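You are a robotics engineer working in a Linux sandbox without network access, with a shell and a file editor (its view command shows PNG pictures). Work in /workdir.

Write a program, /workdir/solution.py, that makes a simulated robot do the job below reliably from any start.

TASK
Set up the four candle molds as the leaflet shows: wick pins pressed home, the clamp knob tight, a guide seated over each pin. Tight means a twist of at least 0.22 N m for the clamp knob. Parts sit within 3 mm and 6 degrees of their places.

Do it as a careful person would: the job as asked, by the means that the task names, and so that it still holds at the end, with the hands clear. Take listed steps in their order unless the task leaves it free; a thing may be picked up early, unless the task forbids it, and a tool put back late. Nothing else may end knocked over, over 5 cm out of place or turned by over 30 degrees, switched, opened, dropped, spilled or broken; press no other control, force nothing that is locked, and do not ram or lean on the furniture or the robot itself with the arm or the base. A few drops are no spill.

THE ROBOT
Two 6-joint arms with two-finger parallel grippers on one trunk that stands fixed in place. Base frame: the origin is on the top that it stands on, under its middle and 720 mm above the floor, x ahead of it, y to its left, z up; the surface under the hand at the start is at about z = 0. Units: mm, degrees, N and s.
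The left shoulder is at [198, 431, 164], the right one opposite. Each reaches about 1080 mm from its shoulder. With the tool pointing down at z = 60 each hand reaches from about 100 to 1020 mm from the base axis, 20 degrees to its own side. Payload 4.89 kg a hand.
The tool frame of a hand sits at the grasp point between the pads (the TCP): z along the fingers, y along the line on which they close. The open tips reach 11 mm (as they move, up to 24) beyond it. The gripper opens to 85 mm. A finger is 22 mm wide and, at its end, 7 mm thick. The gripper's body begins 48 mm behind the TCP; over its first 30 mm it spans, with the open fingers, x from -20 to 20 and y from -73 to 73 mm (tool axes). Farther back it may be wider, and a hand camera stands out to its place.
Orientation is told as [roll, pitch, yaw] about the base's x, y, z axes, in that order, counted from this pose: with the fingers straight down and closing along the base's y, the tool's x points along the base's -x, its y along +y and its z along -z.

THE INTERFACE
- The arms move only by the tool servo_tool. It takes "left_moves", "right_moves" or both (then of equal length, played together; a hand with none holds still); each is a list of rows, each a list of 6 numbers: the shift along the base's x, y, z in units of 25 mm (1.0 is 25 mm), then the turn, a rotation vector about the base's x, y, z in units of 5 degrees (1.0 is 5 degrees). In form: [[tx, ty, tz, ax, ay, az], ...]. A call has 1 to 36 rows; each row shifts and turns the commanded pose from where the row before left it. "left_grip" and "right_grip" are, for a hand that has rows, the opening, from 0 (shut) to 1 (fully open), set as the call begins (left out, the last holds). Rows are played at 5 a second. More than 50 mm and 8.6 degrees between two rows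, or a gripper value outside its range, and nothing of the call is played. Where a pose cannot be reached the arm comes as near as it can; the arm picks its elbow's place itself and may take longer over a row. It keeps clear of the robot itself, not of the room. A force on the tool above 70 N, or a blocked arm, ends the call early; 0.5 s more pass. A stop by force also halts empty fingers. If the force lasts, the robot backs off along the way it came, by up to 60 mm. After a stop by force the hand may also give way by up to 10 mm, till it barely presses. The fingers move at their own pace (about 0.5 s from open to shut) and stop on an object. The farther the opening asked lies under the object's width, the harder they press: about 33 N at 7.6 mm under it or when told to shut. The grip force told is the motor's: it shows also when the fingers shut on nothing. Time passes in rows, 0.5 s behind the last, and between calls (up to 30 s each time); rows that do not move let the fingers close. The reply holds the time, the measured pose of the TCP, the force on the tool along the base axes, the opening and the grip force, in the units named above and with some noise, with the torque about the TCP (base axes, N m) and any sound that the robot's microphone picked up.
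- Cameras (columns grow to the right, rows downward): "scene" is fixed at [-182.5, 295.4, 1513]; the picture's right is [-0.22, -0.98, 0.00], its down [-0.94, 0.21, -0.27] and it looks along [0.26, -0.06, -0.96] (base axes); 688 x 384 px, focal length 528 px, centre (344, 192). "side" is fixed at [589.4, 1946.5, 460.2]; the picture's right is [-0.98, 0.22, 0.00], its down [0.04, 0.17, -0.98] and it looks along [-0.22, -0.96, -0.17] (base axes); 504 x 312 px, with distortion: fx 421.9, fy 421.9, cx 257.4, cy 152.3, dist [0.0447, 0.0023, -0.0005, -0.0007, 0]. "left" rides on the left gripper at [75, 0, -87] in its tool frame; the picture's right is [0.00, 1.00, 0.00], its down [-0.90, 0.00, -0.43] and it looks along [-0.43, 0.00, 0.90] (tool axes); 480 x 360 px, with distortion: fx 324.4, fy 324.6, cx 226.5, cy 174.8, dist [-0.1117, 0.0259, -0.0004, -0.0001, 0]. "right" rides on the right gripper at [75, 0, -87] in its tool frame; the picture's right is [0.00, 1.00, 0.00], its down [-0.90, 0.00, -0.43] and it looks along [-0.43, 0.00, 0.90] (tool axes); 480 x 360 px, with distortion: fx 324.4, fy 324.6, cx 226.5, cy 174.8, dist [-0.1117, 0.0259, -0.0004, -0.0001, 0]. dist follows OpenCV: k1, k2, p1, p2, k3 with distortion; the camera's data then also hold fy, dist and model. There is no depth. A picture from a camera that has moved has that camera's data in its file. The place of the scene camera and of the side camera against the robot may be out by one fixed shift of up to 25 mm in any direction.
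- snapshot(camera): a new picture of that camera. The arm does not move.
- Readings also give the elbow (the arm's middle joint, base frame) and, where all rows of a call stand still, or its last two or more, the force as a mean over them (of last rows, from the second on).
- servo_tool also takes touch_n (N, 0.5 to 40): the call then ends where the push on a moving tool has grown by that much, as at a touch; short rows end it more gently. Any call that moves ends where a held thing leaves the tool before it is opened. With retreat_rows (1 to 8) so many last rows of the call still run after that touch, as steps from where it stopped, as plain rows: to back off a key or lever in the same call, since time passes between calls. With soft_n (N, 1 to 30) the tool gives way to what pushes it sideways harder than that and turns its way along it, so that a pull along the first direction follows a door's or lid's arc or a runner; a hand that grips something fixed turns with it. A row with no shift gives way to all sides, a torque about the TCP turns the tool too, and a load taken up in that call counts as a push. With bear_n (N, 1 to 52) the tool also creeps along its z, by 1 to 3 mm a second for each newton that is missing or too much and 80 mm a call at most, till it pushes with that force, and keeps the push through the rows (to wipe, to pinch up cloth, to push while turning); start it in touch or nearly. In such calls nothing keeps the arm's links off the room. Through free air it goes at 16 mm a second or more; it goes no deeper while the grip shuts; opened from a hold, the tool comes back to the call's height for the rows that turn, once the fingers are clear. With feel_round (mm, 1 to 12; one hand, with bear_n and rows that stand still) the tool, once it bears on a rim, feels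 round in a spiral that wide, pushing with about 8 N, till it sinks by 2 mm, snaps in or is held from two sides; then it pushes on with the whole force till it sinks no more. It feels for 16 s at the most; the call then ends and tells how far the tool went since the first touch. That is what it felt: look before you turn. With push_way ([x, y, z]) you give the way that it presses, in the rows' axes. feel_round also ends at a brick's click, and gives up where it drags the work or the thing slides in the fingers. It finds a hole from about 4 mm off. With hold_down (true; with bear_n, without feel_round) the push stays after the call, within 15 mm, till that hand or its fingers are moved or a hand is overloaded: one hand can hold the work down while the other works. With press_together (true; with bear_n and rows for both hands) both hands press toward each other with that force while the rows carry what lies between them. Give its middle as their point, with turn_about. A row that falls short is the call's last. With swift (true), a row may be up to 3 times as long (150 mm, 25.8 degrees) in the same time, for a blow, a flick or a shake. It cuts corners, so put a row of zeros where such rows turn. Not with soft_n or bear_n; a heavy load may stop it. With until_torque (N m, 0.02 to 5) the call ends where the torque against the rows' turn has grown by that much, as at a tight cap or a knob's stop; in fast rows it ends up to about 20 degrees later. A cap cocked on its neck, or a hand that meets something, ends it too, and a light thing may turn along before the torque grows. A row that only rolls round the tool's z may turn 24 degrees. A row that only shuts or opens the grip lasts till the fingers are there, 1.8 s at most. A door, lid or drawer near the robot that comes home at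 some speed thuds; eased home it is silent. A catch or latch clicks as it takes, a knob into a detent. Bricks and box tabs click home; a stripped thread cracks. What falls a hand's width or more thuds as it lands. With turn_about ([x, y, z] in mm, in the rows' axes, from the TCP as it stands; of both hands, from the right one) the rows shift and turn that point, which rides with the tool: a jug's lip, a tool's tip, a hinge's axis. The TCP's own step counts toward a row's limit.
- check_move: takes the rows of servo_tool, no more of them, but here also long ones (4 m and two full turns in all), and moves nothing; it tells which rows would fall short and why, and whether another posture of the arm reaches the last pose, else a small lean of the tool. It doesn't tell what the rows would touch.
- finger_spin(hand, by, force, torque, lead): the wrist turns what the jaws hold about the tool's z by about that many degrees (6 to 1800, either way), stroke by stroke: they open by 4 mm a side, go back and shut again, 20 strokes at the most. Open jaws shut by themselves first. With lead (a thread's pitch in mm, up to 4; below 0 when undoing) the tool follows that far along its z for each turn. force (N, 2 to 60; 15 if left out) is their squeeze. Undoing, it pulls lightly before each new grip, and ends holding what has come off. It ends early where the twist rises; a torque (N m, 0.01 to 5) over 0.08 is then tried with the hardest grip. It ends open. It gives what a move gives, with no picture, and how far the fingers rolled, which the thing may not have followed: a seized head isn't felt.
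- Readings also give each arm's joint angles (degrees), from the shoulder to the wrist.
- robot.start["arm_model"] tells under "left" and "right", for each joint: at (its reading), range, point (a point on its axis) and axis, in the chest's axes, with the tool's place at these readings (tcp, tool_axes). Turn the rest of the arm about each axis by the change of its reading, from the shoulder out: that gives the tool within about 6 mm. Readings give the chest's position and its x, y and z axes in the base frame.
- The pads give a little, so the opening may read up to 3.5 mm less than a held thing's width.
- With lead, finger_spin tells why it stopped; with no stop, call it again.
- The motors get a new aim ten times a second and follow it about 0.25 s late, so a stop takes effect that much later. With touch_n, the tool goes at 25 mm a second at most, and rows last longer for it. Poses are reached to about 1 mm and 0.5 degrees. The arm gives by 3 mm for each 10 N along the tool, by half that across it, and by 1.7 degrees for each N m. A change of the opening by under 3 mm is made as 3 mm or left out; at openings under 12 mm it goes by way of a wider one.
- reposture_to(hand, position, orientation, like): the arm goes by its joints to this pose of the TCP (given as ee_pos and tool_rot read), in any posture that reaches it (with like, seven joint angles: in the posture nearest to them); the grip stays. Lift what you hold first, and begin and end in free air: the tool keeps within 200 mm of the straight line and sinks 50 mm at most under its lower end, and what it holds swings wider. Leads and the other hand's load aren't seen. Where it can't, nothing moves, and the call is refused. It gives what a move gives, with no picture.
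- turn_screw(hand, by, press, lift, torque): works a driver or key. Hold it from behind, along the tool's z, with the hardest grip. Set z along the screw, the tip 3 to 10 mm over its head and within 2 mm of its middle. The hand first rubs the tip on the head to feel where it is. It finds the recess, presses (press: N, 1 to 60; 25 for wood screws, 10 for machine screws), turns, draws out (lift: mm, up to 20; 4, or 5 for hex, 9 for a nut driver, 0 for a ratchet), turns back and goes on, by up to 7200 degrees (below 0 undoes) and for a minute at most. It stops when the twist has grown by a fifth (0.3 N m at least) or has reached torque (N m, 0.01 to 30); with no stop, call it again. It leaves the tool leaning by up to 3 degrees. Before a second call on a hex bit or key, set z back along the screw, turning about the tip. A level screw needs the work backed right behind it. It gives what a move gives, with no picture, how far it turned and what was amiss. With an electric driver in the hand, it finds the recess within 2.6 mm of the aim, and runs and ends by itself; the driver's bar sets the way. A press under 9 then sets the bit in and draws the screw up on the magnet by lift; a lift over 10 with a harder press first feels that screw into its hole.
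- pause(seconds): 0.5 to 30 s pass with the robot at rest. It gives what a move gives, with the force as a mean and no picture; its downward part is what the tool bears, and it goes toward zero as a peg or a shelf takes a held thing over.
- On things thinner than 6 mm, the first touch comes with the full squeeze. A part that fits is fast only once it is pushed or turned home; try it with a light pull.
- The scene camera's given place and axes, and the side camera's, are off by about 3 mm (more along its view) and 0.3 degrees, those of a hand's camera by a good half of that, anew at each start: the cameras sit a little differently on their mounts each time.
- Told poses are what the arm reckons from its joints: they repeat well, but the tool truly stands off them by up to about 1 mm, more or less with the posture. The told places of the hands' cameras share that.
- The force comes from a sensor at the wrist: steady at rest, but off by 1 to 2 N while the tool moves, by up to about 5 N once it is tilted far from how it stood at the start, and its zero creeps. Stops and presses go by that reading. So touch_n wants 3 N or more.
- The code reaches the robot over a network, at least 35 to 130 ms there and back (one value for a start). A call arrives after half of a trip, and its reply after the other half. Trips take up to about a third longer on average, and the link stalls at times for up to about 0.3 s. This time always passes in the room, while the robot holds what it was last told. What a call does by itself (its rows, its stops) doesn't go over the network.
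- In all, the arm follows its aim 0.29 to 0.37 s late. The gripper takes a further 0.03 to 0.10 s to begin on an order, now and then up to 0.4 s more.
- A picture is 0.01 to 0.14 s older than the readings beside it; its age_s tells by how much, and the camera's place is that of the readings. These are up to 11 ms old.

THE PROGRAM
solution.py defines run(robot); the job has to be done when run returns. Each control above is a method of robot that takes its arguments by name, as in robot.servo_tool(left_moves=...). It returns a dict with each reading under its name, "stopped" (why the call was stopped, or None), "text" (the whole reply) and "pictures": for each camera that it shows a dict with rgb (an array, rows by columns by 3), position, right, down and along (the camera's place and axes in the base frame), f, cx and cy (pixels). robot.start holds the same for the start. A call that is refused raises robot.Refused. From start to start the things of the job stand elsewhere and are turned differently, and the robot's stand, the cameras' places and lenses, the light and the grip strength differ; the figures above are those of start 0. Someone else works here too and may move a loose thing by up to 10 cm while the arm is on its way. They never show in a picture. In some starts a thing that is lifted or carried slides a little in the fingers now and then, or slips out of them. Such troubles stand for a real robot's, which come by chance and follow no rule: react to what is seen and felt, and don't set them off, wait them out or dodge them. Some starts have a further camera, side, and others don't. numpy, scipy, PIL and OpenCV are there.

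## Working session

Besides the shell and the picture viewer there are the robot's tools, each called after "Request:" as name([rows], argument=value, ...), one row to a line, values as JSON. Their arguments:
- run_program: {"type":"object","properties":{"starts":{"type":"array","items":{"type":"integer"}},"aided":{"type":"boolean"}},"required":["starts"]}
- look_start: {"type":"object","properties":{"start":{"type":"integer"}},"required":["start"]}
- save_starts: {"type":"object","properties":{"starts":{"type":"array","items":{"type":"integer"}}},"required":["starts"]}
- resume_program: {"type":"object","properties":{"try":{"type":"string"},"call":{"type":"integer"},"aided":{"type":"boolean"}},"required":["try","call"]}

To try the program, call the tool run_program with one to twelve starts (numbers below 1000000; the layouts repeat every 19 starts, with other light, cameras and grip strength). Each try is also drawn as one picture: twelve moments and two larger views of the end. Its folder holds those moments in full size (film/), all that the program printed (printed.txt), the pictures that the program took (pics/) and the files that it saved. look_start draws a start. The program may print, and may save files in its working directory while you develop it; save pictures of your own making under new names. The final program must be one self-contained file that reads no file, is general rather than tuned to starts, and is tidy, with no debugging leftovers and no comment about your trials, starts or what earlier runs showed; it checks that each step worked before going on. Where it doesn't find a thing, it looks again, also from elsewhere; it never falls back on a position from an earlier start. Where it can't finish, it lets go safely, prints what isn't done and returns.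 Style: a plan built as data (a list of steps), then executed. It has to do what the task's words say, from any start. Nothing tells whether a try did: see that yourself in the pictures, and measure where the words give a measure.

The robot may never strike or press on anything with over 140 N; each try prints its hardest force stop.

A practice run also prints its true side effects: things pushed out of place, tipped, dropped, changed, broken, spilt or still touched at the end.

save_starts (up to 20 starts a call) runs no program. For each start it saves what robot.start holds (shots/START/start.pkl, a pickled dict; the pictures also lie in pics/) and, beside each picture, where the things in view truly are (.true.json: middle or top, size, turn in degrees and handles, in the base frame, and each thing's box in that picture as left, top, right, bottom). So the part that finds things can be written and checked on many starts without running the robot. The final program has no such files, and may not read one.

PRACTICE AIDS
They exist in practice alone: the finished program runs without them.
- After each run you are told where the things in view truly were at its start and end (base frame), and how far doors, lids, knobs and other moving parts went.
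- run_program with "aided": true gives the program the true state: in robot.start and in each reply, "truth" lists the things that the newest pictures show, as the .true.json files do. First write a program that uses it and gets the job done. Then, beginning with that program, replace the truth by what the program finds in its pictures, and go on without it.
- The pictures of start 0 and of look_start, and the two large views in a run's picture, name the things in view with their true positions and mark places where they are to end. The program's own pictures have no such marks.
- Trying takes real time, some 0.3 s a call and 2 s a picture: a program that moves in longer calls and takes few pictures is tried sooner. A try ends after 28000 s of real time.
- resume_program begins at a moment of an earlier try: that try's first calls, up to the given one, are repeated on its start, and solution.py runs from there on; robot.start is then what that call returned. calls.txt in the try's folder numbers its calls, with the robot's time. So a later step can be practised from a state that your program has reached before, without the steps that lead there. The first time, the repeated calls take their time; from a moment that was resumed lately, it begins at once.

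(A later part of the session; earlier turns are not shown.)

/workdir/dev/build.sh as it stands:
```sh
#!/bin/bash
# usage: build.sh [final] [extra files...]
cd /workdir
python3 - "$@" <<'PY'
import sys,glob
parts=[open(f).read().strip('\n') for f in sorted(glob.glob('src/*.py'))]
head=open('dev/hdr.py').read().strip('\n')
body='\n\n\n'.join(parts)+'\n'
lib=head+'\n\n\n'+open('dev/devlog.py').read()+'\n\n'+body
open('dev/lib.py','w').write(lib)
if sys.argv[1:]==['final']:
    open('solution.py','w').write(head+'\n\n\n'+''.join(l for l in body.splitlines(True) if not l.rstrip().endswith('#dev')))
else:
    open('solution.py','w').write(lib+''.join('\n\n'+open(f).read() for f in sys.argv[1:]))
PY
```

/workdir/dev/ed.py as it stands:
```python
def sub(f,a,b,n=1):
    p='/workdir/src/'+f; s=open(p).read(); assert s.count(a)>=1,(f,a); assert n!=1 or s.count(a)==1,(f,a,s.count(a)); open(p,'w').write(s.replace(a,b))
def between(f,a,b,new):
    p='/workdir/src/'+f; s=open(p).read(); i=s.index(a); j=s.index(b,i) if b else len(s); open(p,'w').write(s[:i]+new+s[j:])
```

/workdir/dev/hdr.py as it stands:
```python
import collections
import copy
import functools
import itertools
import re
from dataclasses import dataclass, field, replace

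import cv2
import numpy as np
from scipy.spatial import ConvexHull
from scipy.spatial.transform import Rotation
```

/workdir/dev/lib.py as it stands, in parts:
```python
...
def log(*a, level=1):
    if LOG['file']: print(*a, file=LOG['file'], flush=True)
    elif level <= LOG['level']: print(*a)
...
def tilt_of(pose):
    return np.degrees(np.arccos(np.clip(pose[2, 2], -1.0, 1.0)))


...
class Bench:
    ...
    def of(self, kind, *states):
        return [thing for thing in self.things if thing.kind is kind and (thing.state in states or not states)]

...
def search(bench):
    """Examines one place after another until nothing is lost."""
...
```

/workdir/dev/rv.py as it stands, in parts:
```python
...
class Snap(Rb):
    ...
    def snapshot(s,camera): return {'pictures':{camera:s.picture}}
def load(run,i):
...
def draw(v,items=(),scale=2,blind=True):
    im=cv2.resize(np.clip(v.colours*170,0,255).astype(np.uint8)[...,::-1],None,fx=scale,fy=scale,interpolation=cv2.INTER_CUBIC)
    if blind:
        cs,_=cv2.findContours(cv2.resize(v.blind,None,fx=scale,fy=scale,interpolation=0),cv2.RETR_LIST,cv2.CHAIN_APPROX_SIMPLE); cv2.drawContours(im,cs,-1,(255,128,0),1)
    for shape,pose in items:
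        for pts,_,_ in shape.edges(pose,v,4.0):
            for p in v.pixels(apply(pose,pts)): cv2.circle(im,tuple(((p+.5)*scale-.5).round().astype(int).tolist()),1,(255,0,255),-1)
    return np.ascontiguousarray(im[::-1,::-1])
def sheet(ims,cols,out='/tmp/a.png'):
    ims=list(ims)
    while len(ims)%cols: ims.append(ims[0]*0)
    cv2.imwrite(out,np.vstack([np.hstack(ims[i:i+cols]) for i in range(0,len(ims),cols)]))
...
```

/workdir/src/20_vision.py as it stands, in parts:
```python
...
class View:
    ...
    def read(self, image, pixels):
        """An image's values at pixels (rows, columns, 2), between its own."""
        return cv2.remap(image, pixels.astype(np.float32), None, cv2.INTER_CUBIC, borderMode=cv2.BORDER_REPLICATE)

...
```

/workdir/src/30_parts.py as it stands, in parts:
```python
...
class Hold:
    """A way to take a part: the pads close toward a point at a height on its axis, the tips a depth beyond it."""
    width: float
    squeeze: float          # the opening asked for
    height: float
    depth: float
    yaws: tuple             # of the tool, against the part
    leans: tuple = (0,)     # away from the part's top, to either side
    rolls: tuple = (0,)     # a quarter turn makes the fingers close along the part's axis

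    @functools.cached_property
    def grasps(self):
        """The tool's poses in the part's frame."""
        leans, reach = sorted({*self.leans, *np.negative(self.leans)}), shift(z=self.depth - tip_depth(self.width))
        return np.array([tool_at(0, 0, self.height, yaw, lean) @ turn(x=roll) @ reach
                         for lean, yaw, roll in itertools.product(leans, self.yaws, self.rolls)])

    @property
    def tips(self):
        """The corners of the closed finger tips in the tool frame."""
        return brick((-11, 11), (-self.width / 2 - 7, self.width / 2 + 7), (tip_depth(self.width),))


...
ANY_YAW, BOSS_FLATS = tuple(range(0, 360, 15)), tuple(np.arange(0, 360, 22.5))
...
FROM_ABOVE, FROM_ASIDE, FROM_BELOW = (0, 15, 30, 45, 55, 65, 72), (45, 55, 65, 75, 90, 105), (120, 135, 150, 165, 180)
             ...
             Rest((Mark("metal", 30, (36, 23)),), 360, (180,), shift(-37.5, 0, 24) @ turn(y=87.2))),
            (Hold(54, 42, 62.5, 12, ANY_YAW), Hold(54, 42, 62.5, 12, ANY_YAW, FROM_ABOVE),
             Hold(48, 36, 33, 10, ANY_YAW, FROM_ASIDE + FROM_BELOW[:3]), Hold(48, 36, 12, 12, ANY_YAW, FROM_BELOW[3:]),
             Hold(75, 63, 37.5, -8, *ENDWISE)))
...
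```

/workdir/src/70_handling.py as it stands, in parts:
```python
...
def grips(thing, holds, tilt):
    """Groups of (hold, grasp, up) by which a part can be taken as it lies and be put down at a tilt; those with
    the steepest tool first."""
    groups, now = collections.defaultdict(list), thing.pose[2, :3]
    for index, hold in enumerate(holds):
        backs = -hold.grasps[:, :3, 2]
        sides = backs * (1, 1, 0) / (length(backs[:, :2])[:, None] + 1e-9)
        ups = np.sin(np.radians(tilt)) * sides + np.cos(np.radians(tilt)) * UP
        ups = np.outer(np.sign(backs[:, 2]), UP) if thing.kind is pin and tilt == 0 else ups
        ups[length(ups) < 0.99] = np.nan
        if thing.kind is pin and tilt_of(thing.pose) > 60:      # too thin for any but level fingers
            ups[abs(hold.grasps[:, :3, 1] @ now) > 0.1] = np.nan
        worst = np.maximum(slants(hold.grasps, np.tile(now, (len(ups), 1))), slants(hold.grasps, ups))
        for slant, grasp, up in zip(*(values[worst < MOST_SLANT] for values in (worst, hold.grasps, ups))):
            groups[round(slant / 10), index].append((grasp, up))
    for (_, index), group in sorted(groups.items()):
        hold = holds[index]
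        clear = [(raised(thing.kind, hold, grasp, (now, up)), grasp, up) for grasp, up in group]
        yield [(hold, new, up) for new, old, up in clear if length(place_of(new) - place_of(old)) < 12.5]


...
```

```bash
cd /workdir; grep -H "SHORT" runs/036_*/log.txt | cut -c1-260; echo; for r in 48 54; do echo "--- $r"; grep -n -B7 -A3 '^!!' runs/036_start$r/log.txt | grep -v "sighting\|backed\|\[v" | cut -c1-170; done; grep -H "felt" runs/036_*/log.txt | cut -c1-160
```

```text
--- 48
86-  lowered -0.3 True [ 0.4 -0.3] [-0.3  0.9  1.5] 47.1
88-  sight rubber seal (-0.1 0.2 0.0 | 0.0 0.0 -0.0) 1.0 0.63
89-== seat rubber seal 4 267 real 275 cpu 14
90-take rubber seal left (66.3 285.9 25.1 | 0.0 -30.0 90.0) 1 77.0 [0. 0. 1.] 266.7
92-  sight rubber seal (1.7 0.1 0.0 | 0.0 0.0 0.0) 0.0 1.0
93:!! seat rubber seal 4: the rubber seal is not where it should be
94-== find what is lost 279 real 285 cpu 15
95-  examine [ 66. 293.  12.]
--
199-take mold tube left (413.3 261.3 70.6 | 0.0 0.0 0.0) 0 78.0 [0. 0. 1.] 643.0
201-  sight mold tube (1.1 -0.0 0.0 | 0.0 0.0 0.0) 0.77 1.0
203-  sight mold tube (0.1 0.3 0.0 | 0.0 0.0 0.0) 0.82 1.0
204-  closed 54.0 36.5 [0.45 0.75 0.84] (414.2 261.1 70.0 | 0.1 0.2 -0.1)
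205-   stop left stopped in row 5 (left hand): the held thing left the tool; the commanded pose is now the  42.0 (414.0 261.3 193.7 | 0.1 -0.2 -0.1) [0.3 0.8 0.2] 670.5
206:!! stand mold tube 3: the mold tube has left the left hand
207-== find what is lost 670 real 709 cpu 28
208-  examine [415. 261. 161.]
--
241-  closed 52.5 36.0 [-0.74  0.39  0.56] (414.6 213.1 35.0 | 0.2 -31.9 94.9)
242-set aside (390.0 210.0 -0.1 | -0.0 0.0 105.0) (388.3 216.9 67.2 | 0.2 55.2 105.0)
243-   stop left stopped in row 15 (left hand): the force on the tool changed by as much as was asked; the  52.5 (388.7 217.0 64.3 | 0.0 55.3 104.7) [0.  2.6 0.6] 824.2
244-  put at (390.5 210.0 -3.0 | -0.1 0.1 104.9)
245-take mold tube left (390.5 210.0 70.6 | 0.0 0.0 44.9) 0 78.0 [0. 0. 1.] 827.4
247-  sight mold tube (-1.0 2.8 0.0 | 0.0 0.0 0.0) 0.31 1.0
248:!! stand mold tube 4: the mold tube is not where it should be
249-== find what is lost 836 real 867 cpu 36
250-  examine [391. 210.  38.]
--
268-  closed 52.5 34.5 [-0.47 -0.75  0.76] (382.9 174.6 35.3 | 0.2 -32.3 101.1)
269-set aside (360.0 165.0 -0.1 | 0.0 0.0 90.0) (359.9 172.4 67.2 | -0.2 54.8 89.7)
270-   stop left stopped in row 15 (left hand): the force on the tool changed by as much as was asked; the  52.5 (360.3 172.4 68.0 | -0.3 54.6 89.6) [0.  2.3 2.1] 900.2
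271-  put at (360.5 165.3 0.7 | -0.1 -0.2 90.0)
272-take mold tube left (360.5 165.3 70.6 | 0.0 0.0 30.0) 0 78.0 [0. 0. 1.] 903.4
274-  sight mold tube (-1.4 2.1 0.0 | 0.0 0.0 0.0) 0.22 1.0
275:!! stand mold tube 4: the mold tube is not where it should be
276-== find what is lost 912 real 934 cpu 41
277-  examine [360. 165.  37.]
--
414-  sight mold base (0.0 -0.8 0.0 | 0.0 0.0 0.0) 0.8 1.0
415-  sight clamp knob (0.8 0.5 0.0 | 0.0 0.0 0.7) 0.78 1.0
416-  sight pin guide (-0.2 0.2 0.0 | 0.0 0.0 0.5) 0.97 0.71
417-  sight pin guide (-0.3 -1.0 0.0 | 0.0 0.0 -0.6) 0.73 0.85
418-  sight pin guide (0.0 0.3 0.0 | 0.0 0.0 -0.1) 0.95 0.96
419-  sight pin guide (0.2 -0.5 0.0 | 0.0 0.0 0.0) 0.97 0.9
420:!! The four molds are set up.
--- 54
72-  lowered -0.3 True [-0.3 -0.4] [ 0.7 -0.1  1.2] 48.7
74-  sight rubber seal (-0.5 0.0 0.0 | 0.0 0.0 -0.0) 1.0 0.62
75-== seat rubber seal 3 227 real 224 cpu 12
76-take rubber seal left (412.0 106.7 28.3 | 0.0 0.0 -15.0) 0 77.0 [0. 0. 1.] 226.9
78-  sight rubber seal (0.0 0.0 0.0 | 0.0 0.0 0.0) 0.0 1.0
79:!! seat rubber seal 3: the rubber seal is not where it should be
80-== find what is lost 237 real 233 cpu 12
81-  examine [412. 107.  12.]
--
337-  sight mold base (0.4 -0.1 0.0 | 0.0 0.0 0.3) 0.76 1.0
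338-  sight clamp knob (0.2 -0.9 0.0 | 0.0 0.0 0.7) 0.75 1.0
339-  sight pin guide (-0.4 0.0 0.0 | 0.0 0.0 -0.1) 0.89 0.9
340-  sight pin guide (-0.8 -0.8 0.0 | 0.0 0.0 -0.7) 0.9 0.95
341-  sight pin guide (-0.8 0.8 0.0 | 0.0 0.0 0.7) 0.78 0.85
342-  sight pin guide (0.0 -0.5 0.0 | 0.0 0.0 0.1) 0.89 0.69
343:!! The four molds are set up.
runs/036_start49/log.txt:  felt -1.3 [0.  0.9] [-1.08 -0.26  5.63] stopped in row 10 (right hand): it sank and bears again, or is held from two sides; the comma
runs/036_start51/log.txt:  felt 13.4 [0.1 0.3] [ 0.58 -0.25  5.02] stopped in row 10 (right hand): it sank and bears again, or is held from two sides; the comma
runs/036_start54/log.txt:  felt -1.6 [-1.  2.] [-1.38  0.83  4.28] stopped in row 10 (right hand): it sank and bears again, or is held from two sides; the comma
runs/036_start55/log.txt:  felt -0.6 [-0.4 -1.9] [ 1.12 -0.87  7.26] stopped in row 10 (right hand): it sank and bears again, or is held from two sides; the com
runs/036_start55/log.txt:  felt 12.1 [-0.  -2.5] [-0.47 -1.36  6.04] stopped in row 10 (right hand): it sank and bears again, or is held from two sides; the com
runs/036_start55/log.txt:  felt 9.3 [ 0.7 -2.2] [ 1.2 -0.4  3.3] None
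runs/036_start55/log.txt:  felt -1.8 [ 0.4 -1.4] [0.81 0.11 6.06] stopped in row 10 (right hand): it sank and bears again, or is held from two sides; the comman
runs/036_start66/log.txt:  felt -0.4 [ 0.4 -0.7] [-1.13 -0.1   7.29] stopped in row 10 (left hand): it sank and bears again, or is held from two sides; the comm
```

```bash
cd /workdir; grep -h "spun\|  knob" runs/036_start{48,49,50}/log.txt | cut -c1-190; grep -h "snapped" runs/036_*/log.txt | awk '{print $2}' | sort | uniq -c; grep -h "in hand" runs/036_*/log.txt | grep SLID | cut -c1-150; grep -h "SOUND" runs/036_*/log.txt | sed 's/[0-9.]*$//' | sort | uniq -c; tail -qn3 runs/036_*/log.txt | grep -o "real [0-9]* cpu [0-9]*"; grep -h "look the molds over" runs/036_*/log.txt
```

```text
  spun 1080.0 7 150.0 None 1218.9
  spun 900.0 6 146.6 None 1285.0
  spun 200.0 4 145.5 the twist at the wrist rose to the torque asked for 1320.3
  spun 0.0 2 145.5 the twist at the wrist rose to the torque asked for 1332.4
  knob (0.0 -0.1 112.1 | 0.0 0.0 12.2) 0.7246376811594203
  spun 1080.0 7 151.0 None 970.8
  spun 990.0 7 149.1 None 1039.1
  spun 127.0 3 148.8 the twist at the wrist rose to the torque asked for 1064.2
  spun 7.0 2 148.9 the twist at the wrist rose to the torque asked for 1076.9
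  knob (-0.1 0.0 114.5 | 0.0 0.0 5.9) 0.8714285714285714
  spun 1010.0 7 150.7 None 1061.3
  spun 900.0 6 149.2 None 1127.5
  spun 282.0 4 148.0 the twist at the wrist rose to the torque asked for 1165.5
  spun 0.0 2 148.0 the twist at the wrist rose to the torque asked for 1177.9
  knob (-0.1 -0.0 112.4 | 0.0 0.0 5.0) 0.8333333333333334
     40 True
  in hand SLID (0.6 0.1 -0.2 | -0.0 0.0 0.0) 0.58 [0.79, 0.76, 0.22, 0.19] 54.0
  in hand SLID (1.1 -1.0 0.4 | -0.0 0.0 -0.0) 0.54 [0.8, 0.79, 0.26, 0.25] 54.0
     40    SOUND ['heard: snap'] 
      2    SOUND ['heard: thud'] 
== look the molds over 1628 real 1891 cpu 59
== look the molds over 1274 real 1561 cpu 35
== look the molds over 1390 real 1678 cpu 78
== look the molds over 1344 real 1651 cpu 47
== look the molds over 1254 real 1548 cpu 38
== look the molds over 1258 real 1542 cpu 38
== look the molds over 1304 real 1586 cpu 40
== look the molds over 1382 real 1723 cpu 43
== look the molds over 1324 real 1605 cpu 44
== look the molds over 1318 real 1646 cpu 43
```

```bash
cd /workdir; sed -n '208,305p' runs/036_start48/log.txt | grep -v "sighting\|backed\|   fit\|sight mold base\|sight pin\|sight clamp" | cut -c1-170; echo; grep -n -A40 "lay on the clamp plate" runs/036_start55/log.txt | grep -v "sighting\|backed\|   fit\|\[v" | cut -c1-170 | head -60
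```

```text
  examine [415. 261. 161.]
  [v058 left]
  [v059 left]
  [v060 left]
  [v061 right]
  found mold tube (409.5 278.2 24.4 | 0.0 -87.1 93.9) 87 
== stand mold tube 3 718 real 749 cpu 32
take mold tube left (277.9 376.7 70.6 | 0.0 0.0 -105.0) 0 78.0 [0. 0. 1.] 698.2
  [v062 left]
  sight mold tube (0.4 0.5 0.0 | 0.0 0.0 0.0) 0.8 1.0
  [v063 left]
  sight mold tube (-0.3 -0.7 0.0 | 0.0 0.0 0.0) 0.83 1.0
  closed 53.7 36.8 [-0.45  1.21  0.41] (278.0 376.1 70.9 | -0.2 -0.3 -104.9)
  [v064 left]
  in hand (-0.4 0.5 0.0 | -0.0 0.0 -0.0) 0.88 [0.9, 0.9, 0.27, 0.28] 53.1
   stop left stopped in row 13 (left hand): the force on the tool changed by as much as was asked; the  52.8 (234.6 -153.8 96.7 | -0.4 -0.6 45.0) [-0.3  1.2  1.5] 785.2
  lowered -0.2 True [0.3 0.3] [-0.3  1.2  1.5] 52.8
  [v065 left]
  sight mold tube (0.0 -1.3 0.0 | 0.0 0.0 0.0) 0.85 0.97
== stand mold tube 4 788 real 822 cpu 34
take mold tube left (414.1 211.6 34.5 | -0.0 -32.1 93.9) 1 78.0 [0. 0. 1.] 788.2
  [v066 left]
  sight mold tube (0.0 -0.5 -0.6 | -0.1 -0.0 -0.0) 0.77 1.0
  [v067 left]
  sight mold tube (0.1 0.9 -1.0 | 1.1 -0.0 0.1) 0.56 1.0
  closed 52.5 36.0 [-0.74  0.39  0.56] (414.6 213.1 35.0 | 0.2 -31.9 94.9)
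set aside (390.0 210.0 -0.1 | -0.0 0.0 105.0) (388.3 216.9 67.2 | 0.2 55.2 105.0)
   stop left stopped in row 15 (left hand): the force on the tool changed by as much as was asked; the  52.5 (388.7 217.0 64.3 | 0.0 55.3 104.7) [0.  2.6 0.6] 824.2
  put at (390.5 210.0 -3.0 | -0.1 0.1 104.9)
take mold tube left (390.5 210.0 70.6 | 0.0 0.0 44.9) 0 78.0 [0. 0. 1.] 827.4
  [v068 left]
  sight mold tube (-1.0 2.8 0.0 | 0.0 0.0 0.0) 0.31 1.0
!! stand mold tube 4: the mold tube is not where it should be
== find what is lost 836 real 867 cpu 36
  examine [391. 210.  38.]
  [v069 left]
  [v070 left]
  [v071 left]
  [v072 left]
  found mold tube (369.7 238.8 24.5 | -0.0 -87.1 100.4) 87 
== stand mold tube 4 864 real 891 cpu 39
take mold tube left (381.8 173.2 34.6 | 0.0 -32.1 100.4) 1 78.0 [0. 0. 1.] 864.1
  [v073 left]
  sight mold tube (-0.0 -0.6 0.0 | -0.1 -0.0 -0.0) 0.81 1.0
  [v074 left]
  sight mold tube (0.1 1.0 -1.4 | 1.0 -0.0 0.1) 0.53 1.0
  closed 52.5 34.5 [-0.47 -0.75  0.76] (382.9 174.6 35.3 | 0.2 -32.3 101.1)
set aside (360.0 165.0 -0.1 | 0.0 0.0 90.0) (359.9 172.4 67.2 | -0.2 54.8 89.7)
   stop left stopped in row 15 (left hand): the force on the tool changed by as much as was asked; the  52.5 (360.3 172.4 68.0 | -0.3 54.6 89.6) [0.  2.3 2.1] 900.2
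  put at (360.5 165.3 0.7 | -0.1 -0.2 90.0)
take mold tube left (360.5 165.3 70.6 | 0.0 0.0 30.0) 0 78.0 [0. 0. 1.] 903.4
  [v075 left]
  sight mold tube (-1.4 2.1 0.0 | 0.0 0.0 0.0) 0.22 1.0
!! stand mold tube 4: the mold tube is not where it should be
== find what is lost 912 real 934 cpu 41
  examine [360. 165.  37.]
  [v076 left]
  [v077 left]
  [v078 left]
  [v079 left]
  found mold tube (361.0 199.3 0.0 | 0.0 0.0 -148.8) 0 
== stand mold tube 4 940 real 958 cpu 43
take mold tube left (361.0 199.3 70.6 | 0.0 0.0 121.2) 0 78.0 [0. 0. 1.] 940.0
  [v080 left]
  sight mold tube (-0.5 -0.2 0.0 | 0.0 0.0 -0.0) 0.79 1.0
  [v081 left]
  sight mold tube (0.3 -0.3 0.0 | 0.0 0.0 -0.0) 0.81 1.0
  closed 53.7 36.5 [-0.4   1.16  3.05] (361.0 200.0 70.8 | 0.0 0.3 120.9)
  [v082 left]
  in hand (0.5 -0.1 -0.0 | 0.0 0.0 0.0) 0.77 [0.76, 0.77, 0.24, 0.24] 53.7
   stop left stopped in row 12 (left hand): the force on the tool changed by as much as was asked; the  53.7 (318.2 -152.8 96.9 | -0.3 0.2 90.1) [0.1 1.9 1.4] 975.3
  lowered 0.1 True [0.4 0.1] [0.1 1.9 1.4] 53.7
  [v083 left]
  sight mold tube (-0.4 -0.4 0.0 | 0.0 0.0 0.0) 0.86 0.98
== lay on the clamp plate 978 real 1000 cpu 45
take clamp plate right (222.2 -595.6 39.4 | 0.0 15.0 -18.5) 1 48.0 [0. 0. 1.] 761.3
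  [v084 right]

224:== lay on the clamp plate 802 real 858 cpu 28
225-take clamp plate right (124.7 -224.3 39.4 | 0.0 15.0 94.7) 1 48.0 [0. 0. 1.] 610.6
227-  sight clamp plate (-0.1 -0.1 0.0 | 0.0 0.0 0.1) 0.97 0.81
229-  sight clamp plate (0.0 0.2 0.0 | 0.0 0.0 0.0) 0.94 0.66
230-  closed 24.0 25.2 [ 0.05 -0.69  1.16] (124.7 -224.5 40.0 | -0.3 14.9 94.4)
231-set aside (345.0 -360.0 0.0 | 0.0 0.0 15.0) (348.7 -357.0 40.0 | -0.3 14.9 37.1)
232-   stop right stopped in row 15 (right hand): the held thing left the tool; the commanded pose is now th 0.0 (306.6 -300.9 98.7 | -0.2 15.0 50.2) [-0.7 -0.1 -0.3] 828
233:!! lay on the clamp plate: the clamp plate has left the right hand
234-== find what is lost 828 real 884 cpu 31
235-  examine [ 304. -305.   70.]
239-  sight pin guide (0.6 -0.5 0.0 | 0.0 0.0 -0.9) 0.97 0.64
240-  sight pin guide (1.4 4.4 0.0 | 0.0 0.0 -0.5) 0.73 1.0
245-  found clamp plate (263.2 -266.6 10.7 | 0.1 -7.6 37.6) 8 
246:== lay on the clamp plate 848 real 901 cpu 33
247-take clamp plate right (261.6 -265.6 50.4 | 2.8 -7.9 -120.5) 1 48.0 [0. 0. 1.] 847.5
249-  sight clamp plate (0.2 0.1 -0.0 | -0.0 -0.0 -0.1) 0.91 0.82
251-  sight clamp plate (0.1 -0.0 -0.0 | 0.0 0.0 0.0) 0.89 0.76
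252-  closed 24.0 25.2 [-0.6  -0.67  2.78] (261.5 -265.5 50.6 | 3.1 -8.0 -120.6)
253-set aside (345.0 -360.0 0.0 | 0.0 0.0 15.0) (348.7 -357.0 39.7 | 0.3 -15.1 -142.6)
254-   stop right stopped in row 15 (right hand): the force on the tool changed by as much as was asked; the 24.0 (348.8 -357.0 40.5 | -0.1 -15.2 -142.7) [-0.5 -0.4  0.2]
255-  put at (344.9 -359.9 0.9 | 0.3 0.2 14.8)
256-take clamp plate right (344.9 -359.9 31.6 | 0.0 0.0 -142.7) 0 48.0 [0. 0. 1.] 878.4
258-  sight clamp plate (-0.2 -0.2 0.0 | 0.0 0.0 -0.2) 0.94 0.81
260-  sight clamp plate (0.3 0.0 0.0 | 0.0 0.0 0.0) 0.93 0.7
261-  closed 24.0 26.0 [ 0.31 -0.63  1.2 ] (345.1 -360.2 32.0 | 0.1 0.4 -142.8)
263-  in hand (-0.1 -0.5 -0.0 | -0.0 0.0 0.0) 0.75 [0.81, 0.82, 0.23, 0.19] 24.0
264-  sight mold base (0.2 0.7 0.0 | 0.0 0.0 1.4) 0.71 0.28
265-   stop right stopped in row 16 (right hand): the force on the tool changed by as much as was asked; the 24.0 (394.8 134.8 141.0 | 0.1 0.6 -64.9) [ 0.3 -0.3  0.5] 926
266-  lowered 18.0 True [ 0.2 -0.6] [ 0.3 -0.3  0.5] 24.0
267-   stop right stopped in row 10 (right hand): it sank and bears again, or is held from two sides; the co 24.0 (394.6 132.9 135.1 | 0.6 0.6 -65.0) [-0.47 -1.36  6.04] 
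268-  felt 12.1 [-0.  -2.5] [-0.47 -1.36  6.04] stopped in row 10 (right hand): it sank and bears again, or is held from two sides; the commanded pose is now the measured
269-   stop right stopped in row 8 (right hand): the force on the tool changed by as much as was asked; the  24.0 (394.9 133.2 132.4 | 0.3 0.6 -65.0) [ 0.6 -0.4  0.5] 935
270-  lowered 9.4 True [ 0.3 -2.2] [ 0.6 -0.4  0.5] 24.0
271-  felt 9.3 [ 0.7 -2.2] [ 1.2 -0.4  3.3] None
272-   stop right stopped in row 5 (right hand): the force on the tool changed by as much as was asked; the  24.0 (395.0 133.4 132.2 | 0.2 0.6 -65.0) [ 0.2 -0.5  0.5] 942
273-  lowered 9.2 True [ 0.4 -2. ] [ 0.2 -0.5  0.5] 24.0
274-   stop right stopped in row 10 (right hand): it sank and bears again, or is held from two sides; the co 24.0 (395.0 134.0 121.2 | -0.3 0.2 -65.5) [0.81 0.11 6.06] 95
275-  felt -1.8 [ 0.4 -1.4] [0.81 0.11 6.06] stopped in row 10 (right hand): it sank and bears again, or is held from two sides; the commanded pose is now the measured on
276-   stop right stopped in row 5 (right hand): the force on the tool changed by as much as was asked; the  24.0 (395.0 133.8 121.3 | -0.3 0.2 -65.5) [ 0.2 -0.8  0.6] 95
277-  lowered -1.7 True [ 0.4 -1.6] [ 0.2 -0.8  0.6] 24.0
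279-  sight clamp plate (-0.7 -0.2 0.0 | 0.0 0.0 -0.9) 0.84 0.49
280-== put on the clamp knob 959 real 1093 cpu 36
281-take clamp knob right (479.7 -169.5 33.2 | 0.0 0.0 -103.0) 0 58.0 [0. 0. 1.] 958.7
283-  sight clamp knob (0.3 1.0 0.0 | 0.0 0.0 2.6) 0.84 1.0
285-  sight clamp knob (-0.1 0.2 0.0 | 0.0 0.0 -0.3) 0.8 1.0
286-  closed 34.5 25.4 [ 0.08 -0.18  1.15] (479.6 -168.2 33.0 | -0.2 0.0 -100.4)
```

```bash
cd /workdir; awk '$2>790 && $2<838' runs/036_start48/calls.txt; grep -n -B3 -A12 "tube left.*) [1-4] \|tube right.*) [1-4] " runs/036_start52/log.txt | grep -v "\[v" | cut -c1-170 | head -40
```

```text
440 793.9 s servo_tool
441 794.0 s check_move
442 798.3 s servo_tool
443 798.3 s snapshot
444 799.5 s servo_tool
445 800.6 s servo_tool
446 801.7 s servo_tool
447 801.8 s check_move
448 805.3 s servo_tool
449 806.4 s servo_tool
450 806.4 s snapshot
451 807.6 s servo_tool
452 808.7 s servo_tool
453 810.2 s servo_tool
454 811.7 s servo_tool
455 811.9 s check_move
456 818.8 s servo_tool
457 820.3 s servo_tool
458 820.4 s check_move
459 824.2 s servo_tool
460 825.7 s servo_tool
461 827.4 s servo_tool
462 828.1 s check_move
463 833.6 s servo_tool
464 833.6 s check_move
465 836.5 s servo_tool
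466 836.6 s snapshot
467 836.8 s check_move
196-  sight mold tube (0.2 0.1 0.0 | 0.0 0.0 0.0) 0.82 0.97
197-== stand mold tube 4 674 real 731 cpu 24
198:take mold tube left (327.8 332.0 33.9 | 0.0 -32.2 163.7) 1 78.0 [0. 0. 1.] 673.6
200-  sight mold tube (-0.1 -8.5 -1.2 | 0.4 0.0 -0.0) 0.9 1.0
202-  sight mold tube (-0.0 -0.4 -0.4 | -0.4 0.0 0.0) 0.7 1.0
203-  closed 53.6 23.3 [ 0.54 -0.82  0.86] (324.0 324.0 33.4 | -0.1 -32.1 163.5)
204-set aside (300.0 255.0 -0.1 | 0.0 0.0 -105.0) (301.3 261.0 67.2 | -0.4 55.1 74.8)
205-   stop left stopped in row 15 (left hand): the force on the tool changed by as much as was asked; the  53.6 (301.0 260.9 66.2 | -0.9 55.2 74.6) [-0.5 -1.5  1.9] 715.
206-  put at (300.0 254.7 -1.0 | 0.3 -0.1 -104.7)
207-take mold tube left (300.0 254.7 70.6 | 0.0 0.0 15.3) 0 78.0 [0. 0. 1.] 719.0
209-  sight mold tube (0.9 -0.0 0.0 | 0.0 0.0 -0.0) 0.73 1.0
```

```bash
cd /workdir; cat > solution.py <<'EOF'
import numpy as np, cv2
def run(robot):
    r=robot.snapshot(camera='left')
    cv2.imwrite('s.png',r['pictures']['left']['rgb'][...,::-1])
    print(r.get('left_ee_pos'),r.get('left_tool_rot'),robot.start['left_ee_pos'],robot.start['left_tool_rot'],robot.start['left_grip_width'])
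    print([t for t in r['truth'] if t['name']=='mold tube'])
EOF
```

```text
(no output)
```

Request:
resume_program(try="036_start48", call=457, aided=true)

```text
start 48: the program ran to its end; ended at 820 s after 1 calls; force stops 0; side effects: wax tube0 is still touched; picture: runs/037_start48/film.png
truly, at the start (base frame, mm): mold base middle [276.0, -112.0, 62.0], turned -90.0 degrees; rubber seal middle [89.0, -100.0, 12.0], turned -80.0 degrees; mold tube middle [414.0, 261.0, 38.0], turned 154.0 degrees; pin guide middle [202.0, -270.0, 10.0], turned 109.0 degrees; rubber seal middle [67.0, 292.0, 12.0], turned 153.0 degrees; mold tube middle [415.0, -185.0, 38.0], turned 93.0 degrees; pin guide middle [-7.0, -280.0, 10.0], turned -142.0 degrees; rubber seal middle [299.0, 83.0, 12.0], turned -14.0 degrees; mold tube middle [459.0, 169.0, 38.0], turned 79.0 degrees; pin guide middle [361.0, -284.0, 10.0], turned 88.0 degrees; rubber seal middle [244.0, 223.0, 12.0], turned -177.0 degrees; mold tube middle [279.0, 377.0, 38.0], turned 23.0 degrees; pin guide middle [12.0, -198.0, 10.0], turned 64.0 degrees; clamp plate middle [219.0, -594.0, 12.0], turned -108.0 degrees; wick pin middle [280.0, -259.0, 63.0], turned -79.0 degrees; clamp knob middle [490.0, -329.0, 13.0], turned -26.0 degrees
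truly, at the end (base frame, mm): mold base middle [276.0, -112.0, 62.0], turned -90.0 degrees; rubber seal middle [234.0, -70.0, 24.0], turned 146.0 degrees; mold tube middle [387.0, 223.0, 73.0], turned -176.0 degrees; pin guide middle [202.0, -270.0, 10.0], turned 109.0 degrees; rubber seal middle [319.0, -154.0, 24.0], turned -169.0 degrees; mold tube middle [318.0, -70.0, 64.0], turned 142.0 degrees; pin guide middle [-7.0, -280.0, 10.0], turned -142.0 degrees; rubber seal middle [318.0, -70.0, 24.0], turned 113.0 degrees; mold tube middle [234.0, -70.0, 64.0], turned 80.0 degrees; pin guide middle [361.0, -284.0, 10.0], turned 88.0 degrees; rubber seal middle [234.0, -155.0, 24.0], turned -71.0 degrees; mold tube middle [234.0, -154.0, 64.0], turned 177.0 degrees; pin guide middle [12.0, -198.0, 10.0], turned 64.0 degrees; clamp plate middle [219.0, -594.0, 12.0], turned -108.0 degrees; wick pin middle [318.0, -70.0, 75.0], turned -36.0 degrees; clamp knob middle [490.0, -329.0, 13.0], turned -26.0 degrees
None None [388.6, 216.7, 93.0] [-0.1, 55.3, 104.6] 52.5
[{'name': 'mold tube', 'centre': [387.0, 223.0, 73.0], 'size': [54.0, 54.0, 75.0], 'yaw': -176.0, 'tilt': 39, 'foot_top_z': [22.0, 123.0]}, {'name': 'mold tube', 'centre': [318.0, -70.0, 64.0], 'size': [54.0, 54.0, 75.0], 'yaw': 142.0, 'tilt': 0, 'foot_top_z': [26.0, 101.0]}, {'name': 'mold tube', 'centre': [234.0, -70.0, 64.0], 'size': [54.0, 54.0, 75.0], 'yaw': 80.0, 'tilt': 0, 'foot_top_z': [26.0, 101.0]}, {'name': 'mold tube', 'centre': [234.0, -154.0, 64.0], 'size': [54.0, 54.0, 75.0], 'yaw': 177.0, 'tilt': 0, 'foot_top_z': [26.0, 101.0]}]
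```

```bash
cd /workdir/dev; cat > /tmp/q.py <<'EOF'
import sys; sys.path.insert(0,'/workdir/dev')
from rv import *
ims=[]
for run,i in (('036_start48',66),('036_start48',67),('036_start48',74)):
    b,arm,v=load(run,i)
    t=[t for t in b.of(tube,'loose')][0]
    ims.append(draw(v,[(t.shape,t.pose)],1))
ims.append(cv2.imread('/workdir/runs/037_start48/s.png')[::-1,::-1])
sheet(ims,2)
EOF
OMP_NUM_THREADS=1 python3 /tmp/q.py; python3 -c "
import cv2; a=cv2.imread('/tmp/a.png'); cv2.imwrite('/tmp/a.png',cv2.resize(a,None,fx=1.4,fy=1.4))"
```

```text
(no output)
```

View /tmp/a.png

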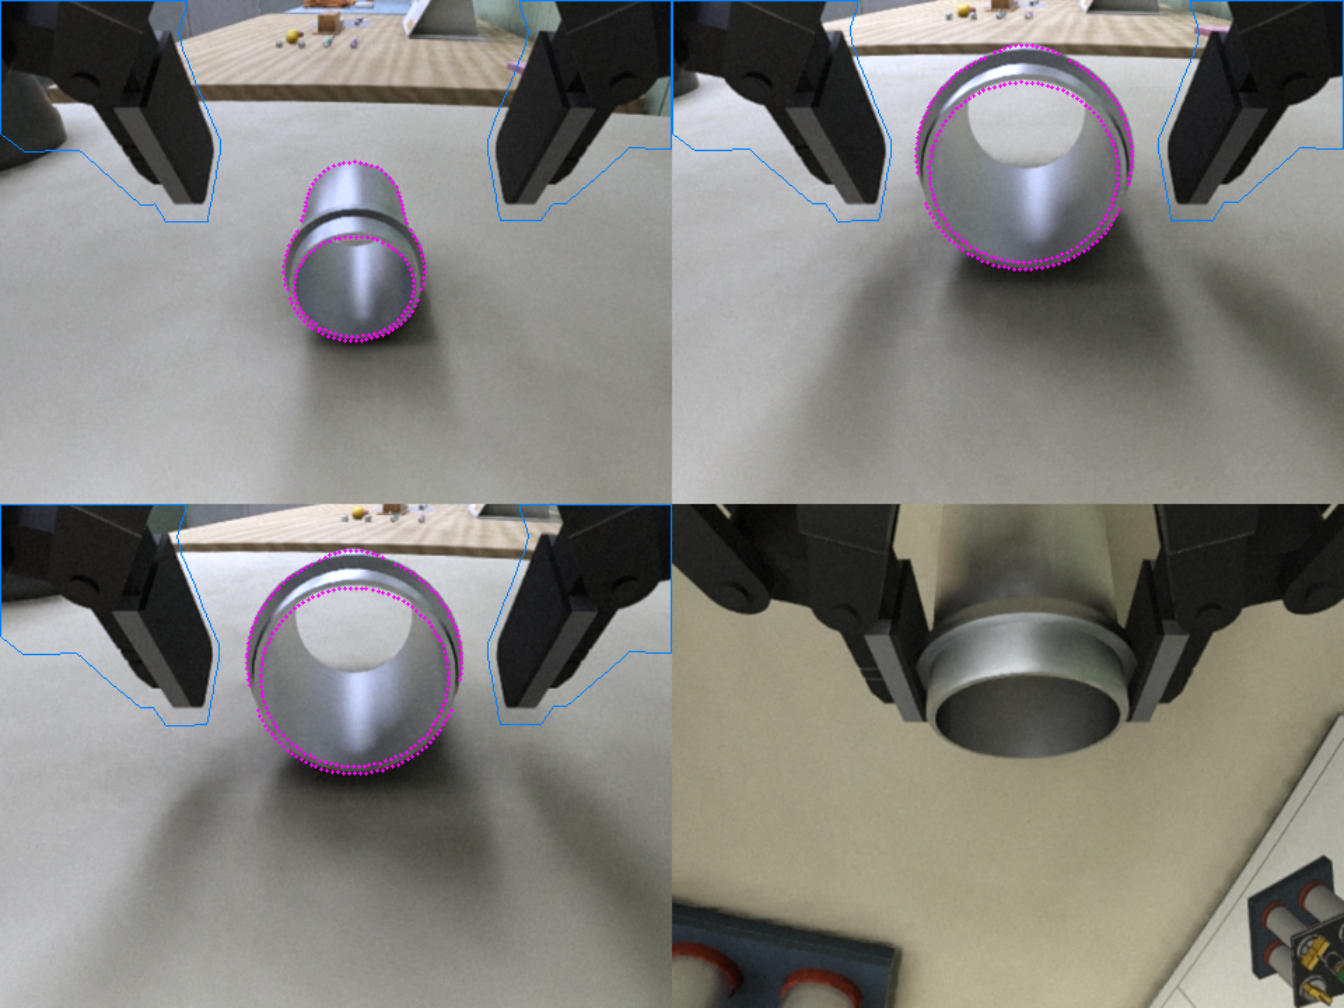

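```bash
cd /workdir; python3 - <<'EOF'
import glob,re
for f in sorted(glob.glob('runs/03[16]_*/log.txt')):
    L=open(f).read().splitlines(); on=False; out=[]
    for l in L:
        if l.startswith('=='): on='lay on' in l
        if on:
            if 'in hand' in l: out.append('H'+re.search(r'\(.*\)',l)[0].replace(' 0.0 0.0',' ').replace('-0.0','0'))
            if 'sight mold base' in l: out.append('B'+l.split('base')[1].replace('0.0 | 0.0 0.0','|'))
            if 'lowered' in l: out.append('L'+l.split()[1])
            if 'sight clamp plate' in l and out and out[-1][0]=='L': out.append('P'+l.split('plate')[1].replace('0.0 | 0.0 0.0','|'))
    if out: print(f[5:16],' '.join(out))
EOF
```

```text
031_start38 H(0.2 0.2 0 | 0 0.0 0) B (-1.1 -0.1 | -0.6) 0.93 0.26 L18.3 L-1.4 P (-0.8 0.6 | 0.4) 0.9 0.5
031_start39 H(0.6 -0.3 3.8 |  0.3) B (-0.4 1.0 | -0.2) 0.95 0.26 L-0.6 P (0.1 -0.3 | -0.0) 0.74 0.48
031_start40 H(-0.6 0.1 0.0 | 0 ) B (-0.6 -0.5 | -0.3) 0.91 0.33 L-1.0 P (0.1 0.1 | 0.1) 0.79 0.54
031_start41 H(0.0 -0.1 0.0 | 0 0.0 0) B (-0.2 -0.2 | -0.2) 0.97 0.24 L-0.8 P (0.1 0.1 | 0.2) 0.79 0.5
031_start42 H(-0.1 0.5 0.0 | 0 0.0 0.1) B (-1.0 -1.0 | 0.2) 0.88 0.25 L18.7 L13.6 L-1.0 P (0.4 0.0 | 0.1) 0.81 0.44
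031_start43 H(-0.2 0.2 0.0 | 0 0.0 0.1) B (0.9 0.1 | 0.0) 0.94 0.24 L18.5 L-1.1 P (-0.8 0.0 | 0.0) 0.74 0.53
031_start44 H(0.5 -0.8 0.0 | 0 0.0 0.1) B (-0.2 -0.3 | 0.3) 0.95 0.24 L-1.1 P (0.2 0.2 | -0.0) 0.86 0.51
031_start45 H(-0.2 0.6 0.0 | 0 ) B (-0.7 0.6 | -1.4) 0.84 0.25 L18.0 L-1.2 P (0.7 0.1 | 0.3) 0.77 0.47
036_start48 H(-0.2 -0.5 0 | 0 0.0 0) B (-0.1 0.1 | 0.1) 0.9 0.25 L-1.0 P (0.1 -0.1 | 0.1) 0.8 0.5
036_start49 H(-1.1 0.8 0.0 |  0.0) B (0.5 -1.1 | -0.3) 0.96 0.25 L9.1 L-2.0 P (0.4 -0.2 | -0.0) 0.9 0.51
036_start50 H(0.1 0.3 0 | 0 0.0 0) B (-1.2 0.4 | 0.7) 0.9 0.25 L-0.9 P (0.1 -0.3 | -0.1) 0.77 0.48
036_start51 H(0.3 -0.1 0.0 | 0 0.0 0.1) B (0.3 -0.0 | -0.2) 0.89 0.24 L18.5 L-0.9 P (0.0 -0.3 | 0.0) 0.79 0.49
036_start52 H(-0.4 -0.1 0.0 | 0 0.0 0) B (-0.2 1.1 | 0.1) 0.91 0.25 L-0.9 P (0.2 0.4 | -0.1) 0.76 0.51
036_start53 H(-0.4 0.6 0.0 | 0 0.0 0) B (-0.2 0.9 | -0.7) 0.95 0.24 L-0.9 P (0.2 0.6 | 0.0) 0.83 0.5
036_start54 H(0.0 0.3 0 |  0.1) B (-0.1 -1.1 | 0.3) 0.87 0.24 L17.6 L-1.4 P (1.4 0.8 | 0.0) 0.81 0.42
036_start55 H(-0.1 -0.5 0 | 0 ) B (0.2 0.7 | 1.4) 0.71 0.28 L18.0 L9.4 L9.2 L-1.7 P (-0.7 -0.2 | -0.9) 0.84 0.49
036_start56 H(0.4 -0.1 0.0 |  0.1) B (-0.1 0.2 | -0.4) 0.75 0.33 L-1.3 P (-0.6 -0.3 | 0.2) 0.68 0.55
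036_start66 H(0.1 0.2 0.0 |  0.1) B (-0.2 0.3 | -0.3) 0.96 0.25 L-0.9 P (-0.1 0.0 | 0.0) 0.75 0.49
```

```bash
cd /workdir/dev; cat > /tmp/e.py <<'EOF'
import sys; sys.path.insert(0,'/workdir/dev')
from ed import *
sub('30_parts.py','''    rolls: tuple = (0,)     # a quarter turn makes the fingers close along the part's axis
''','''    rolls: tuple = (0,)     # a quarter turn makes the fingers close along the part's axis
    swivels: bool = False   # whether the part would swing in the fingers unless it hangs upright
''')
sub('30_parts.py','''            (Hold(54, 42, 62.5, 12, ANY_YAW), Hold(54, 42, 62.5, 12, ANY_YAW, FROM_ABOVE),
''','''            (Hold(54, 42, 62.5, 12, ANY_YAW, swivels=True), Hold(54, 42, 62.5, 12, ANY_YAW, FROM_ABOVE, swivels=True),
''')
sub('70_handling.py','''    for index, hold in enumerate(holds):
        backs =''','''    for index, hold in enumerate(holds):
        if hold.swivels and max(tilt, tilt_of(thing.pose)) > 25:
            continue
        backs =''')
EOF
python3 /tmp/e.py; ./build.sh; OMP_NUM_THREADS=1 python3 off.py 14 | tail -22 | cut -c1-150; cat fall.py | head -50
```

```text
  lowered 0.0 True [0. 0.] [0. 0. 0.] 23.5
take clamp knob right (437.3 -264.4 33.2 | 0.0 0.0 56.7) 0 58.0 [0. 0. 1.] 576.6
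  closed 33.5 0.1 [0. 0. 0.] (437.3 -264.4 33.2 | 0.0 0.0 56.7)
  lowered 0.0 True [0. 0.] [0. 0. 0.] 33.5
take pin guide right (471.6 -78.8 25.7 | 0.0 0.0 135.9) 0 80.0 [0. 0. 1.] 604.2
  closed 55.5 0.1 [0. 0. 0.] (471.6 -78.8 25.7 | 0.0 0.0 135.9)
  lowered 0.0 True [0. 0.] [0. 0. 0.] 55.5
take pin guide right (131.2 -139.4 25.7 | 0.0 0.0 -17.1) 0 80.0 [0. 0. 1.] 637.2
  closed 55.5 0.1 [0. 0. 0.] (131.2 -139.4 25.7 | 0.0 0.0 -17.1)
  lowered 0.0 True [0. 0.] [0. 0. 0.] 55.5
take pin guide right (438.0 -331.9 25.7 | 0.0 0.0 -131.3) 0 80.0 [0. 0. 1.] 669.0
  closed 55.5 0.1 [0. 0. 0.] (438.0 -331.9 25.7 | 0.0 0.0 -131.3)
  lowered 0.0 True [0. 0.] [0. 0. 0.] 55.5
take pin guide right (583.9 -339.1 31.4 | 0.0 0.0 28.5) 2 27.0 [0. 0. 1.] 708.6
  closed 15.5 0.1 [0. 0. 0.] (583.9 -339.1 31.4 | 0.0 0.0 28.5)
set aside (510.0 -345.0 0.0 | 0.0 0.0 30.0) (510.0 -345.0 31.4 | 0.0 0.0 30.0)
  put at (510.0 -345.0 -5.0 | 0.0 0.0 30.0)
  found pin guide (510.0 -345.0 0.0 | 0.0 0.0 30.0) 0 
take pin guide right (510.0 -345.0 25.7 | 0.0 0.0 120.0) 0 80.0 [0. 0. 1.] 734.8
  closed 55.5 0.1 [0. 0. 0.] (510.0 -345.0 25.7 | 0.0 0.0 120.0)
  lowered 0.0 True [0. 0.] [0. 0. 0.] 55.5
14 ok seL seR seL seL piR piR piR piR tuL tuR tuL tuL2 > tuL plR1 > plR knR guR guR guR guR2n > guR rows 769s cpu 17s
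# planner test: one part of a kind lies in an odd way somewhere between its place and the base
from off import *
import why as W, signal
UPS={seal:[(0,0,-1),(1,0,0),(0,0,1)],pin:[(1,0,0)],tube:[(0,0,-1),(1,0,0.05),(1,0,0.05),(1,0,0.05)],knob:[(0,0,-1),(0,1,0),(0,0,1)],guide:[(0,0,-1),(0,1,0),(0,1,-.17),(0,0,1)]}
LS=layouts()
def alarm(*a): raise TimeoutError
signal.signal(signal.SIGALRM,alarm)
def make(seed):
    r=np.random.default_rng(seed); n=sorted(LS)[r.integers(len(LS))]; kind=list(UPS)[seed%5]
    b=setup(n,LS[n])
    if not has_room(b): b.base.put('loose',shift(30,-15)@b.base.pose)
    for k in (seal,pin,tube,plate,knob):
        if k is kind: break
        for t,site in zip(b.of(k),FITTINGS[k].sites): t.put('fitted',seat_of(b,k,site),b.base,site); t.fast=True
    ts=b.of(kind); t=ts[r.integers(kind.count)]; a=t.middle; up=np.array(UPS[kind][r.integers(len(UPS[kind]))],float); up/=length(up)
    for o,site in zip([o for o in ts if o is not t],FITTINGS[kind].sites): o.put('fitted',seat_of(b,kind,site),b.base,site); o.fast=True
    for _ in range(1000):
        p=a+r.uniform()**2*(b.base.middle-a)+r.normal(0,70,3); pose=shift(*p[:2])@turn(z=r.uniform(0,360))@kind.resting(up)
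        if b.on_table(p) and gap_to_blocks(kind.spheres(pose),b.blocks([t])+MAST+[post(shift(60,y),80,0,200) for y in (420,-420)])>1: break
    lib.log=lambda *a,**k:None; lodge(b,t,settled(kind,pose))
    return b,t,n,kind,up,p
def case(seed,verbose=False):
    b,t,n,kind,up,p=make(seed); t0=time.process_time(); signal.alarm(150)
    try: res,ev=execute(b,verbose,lambda s:s.action in (fit_part,review) and (not s.arguments or s.arguments[0] is not kind))
    except TimeoutError: res,ev='FAIL time',[]
    signal.alarm(0)
    print(seed,n,kind.name,up.round(1),p[:2].round(),res,brief(ev),'cpu %.0f'%(time.process_time()-t0),flush=True)
    if res!='ok' and verbose:
        for t in b.of(kind,'loose'): W.why(b,t,90*round(tilt_of(t.pose)/90))
stub()
if __name__=='__main__':
    a=[int(x) for x in sys.argv[1:]]
    for s in (range(*a) if len(a)>1 else a): case(s,len(a)==1)
```

```bash
cd /workdir/dev; (OMP_NUM_THREADS=1 python3 fall.py 2 102 10 > /tmp/f1.txt &  OMP_NUM_THREADS=1 python3 fall.py 7 107 10 > /tmp/f2.txt; wait); cat /tmp/f1.txt /tmp/f2.txt | cut -c1-170
```

```text
2 15 mold tube [ 0.  0. -1.] [160. 236.] ok tuL2 > tuL2 > tuL cpu 3
12 11 mold tube [1. 0. 0.] [221. 192.] ok tuL2 > tuL cpu 2
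22 14 mold tube [1. 0. 0.] [407. -66.] ok tuR2 > tuR cpu 2
32 16 mold tube [1. 0. 0.] [241. 218.] ok tuR2 > tuL cpu 2
42 1 mold tube [1. 0. 0.] [284.  93.] ok tuL2 > tuL cpu 2
52 18 mold tube [1. 0. 0.] [447. 213.] ok tuL2 > tuL cpu 2
62 8 mold tube [1. 0. 0.] [253. 228.] ok tuL2 > tuL cpu 2
72 18 mold tube [1. 0. 0.] [-45. 129.] ok tuL2 > tuL cpu 3
82 13 mold tube [1. 0. 0.] [281. -29.] ok tuR2n > tuL cpu 2
92 8 mold tube [1. 0. 0.] [192.  94.] ok tuL2 > tuL cpu 2
7 17 mold tube [1. 0. 0.] [264. 284.] ok tuR2 > tuL cpu 2
17 14 mold tube [ 0.  0. -1.] [271. 152.] ok tuL2 > tuL2 > tuL cpu 3
27 0 mold tube [ 0.  0. -1.] [337. 578.] ok tuL2 > tuL2 > tuL cpu 3
37 3 mold tube [1. 0. 0.] [308. 442.] ok tuL2 > tuR2 > tuL cpu 4
47 1 mold tube [1. 0. 0.] [306. 143.] ok tuL2 > tuL cpu 2
57 1 mold tube [1. 0. 0.] [255. 107.] ok tuL2 > tuL cpu 2
67 14 mold tube [1. 0. 0.] [ 341. -161.] ok tuR2 > tuR cpu 2
77 1 mold tube [1. 0. 0.] [-21. 168.] ok tuR2 > tuL cpu 2
87 11 mold tube [ 0.  0. -1.] [425. 243.] ok tuL2 > tuL2 > tuL cpu 3
97 2 mold tube [ 0.  0. -1.] [ 93. 305.] ok tuL2 > tuL2 > tuL cpu 5
```

```bash
cd /workdir; dev/build.sh dev/inject.py
```

```text
(no output)
```

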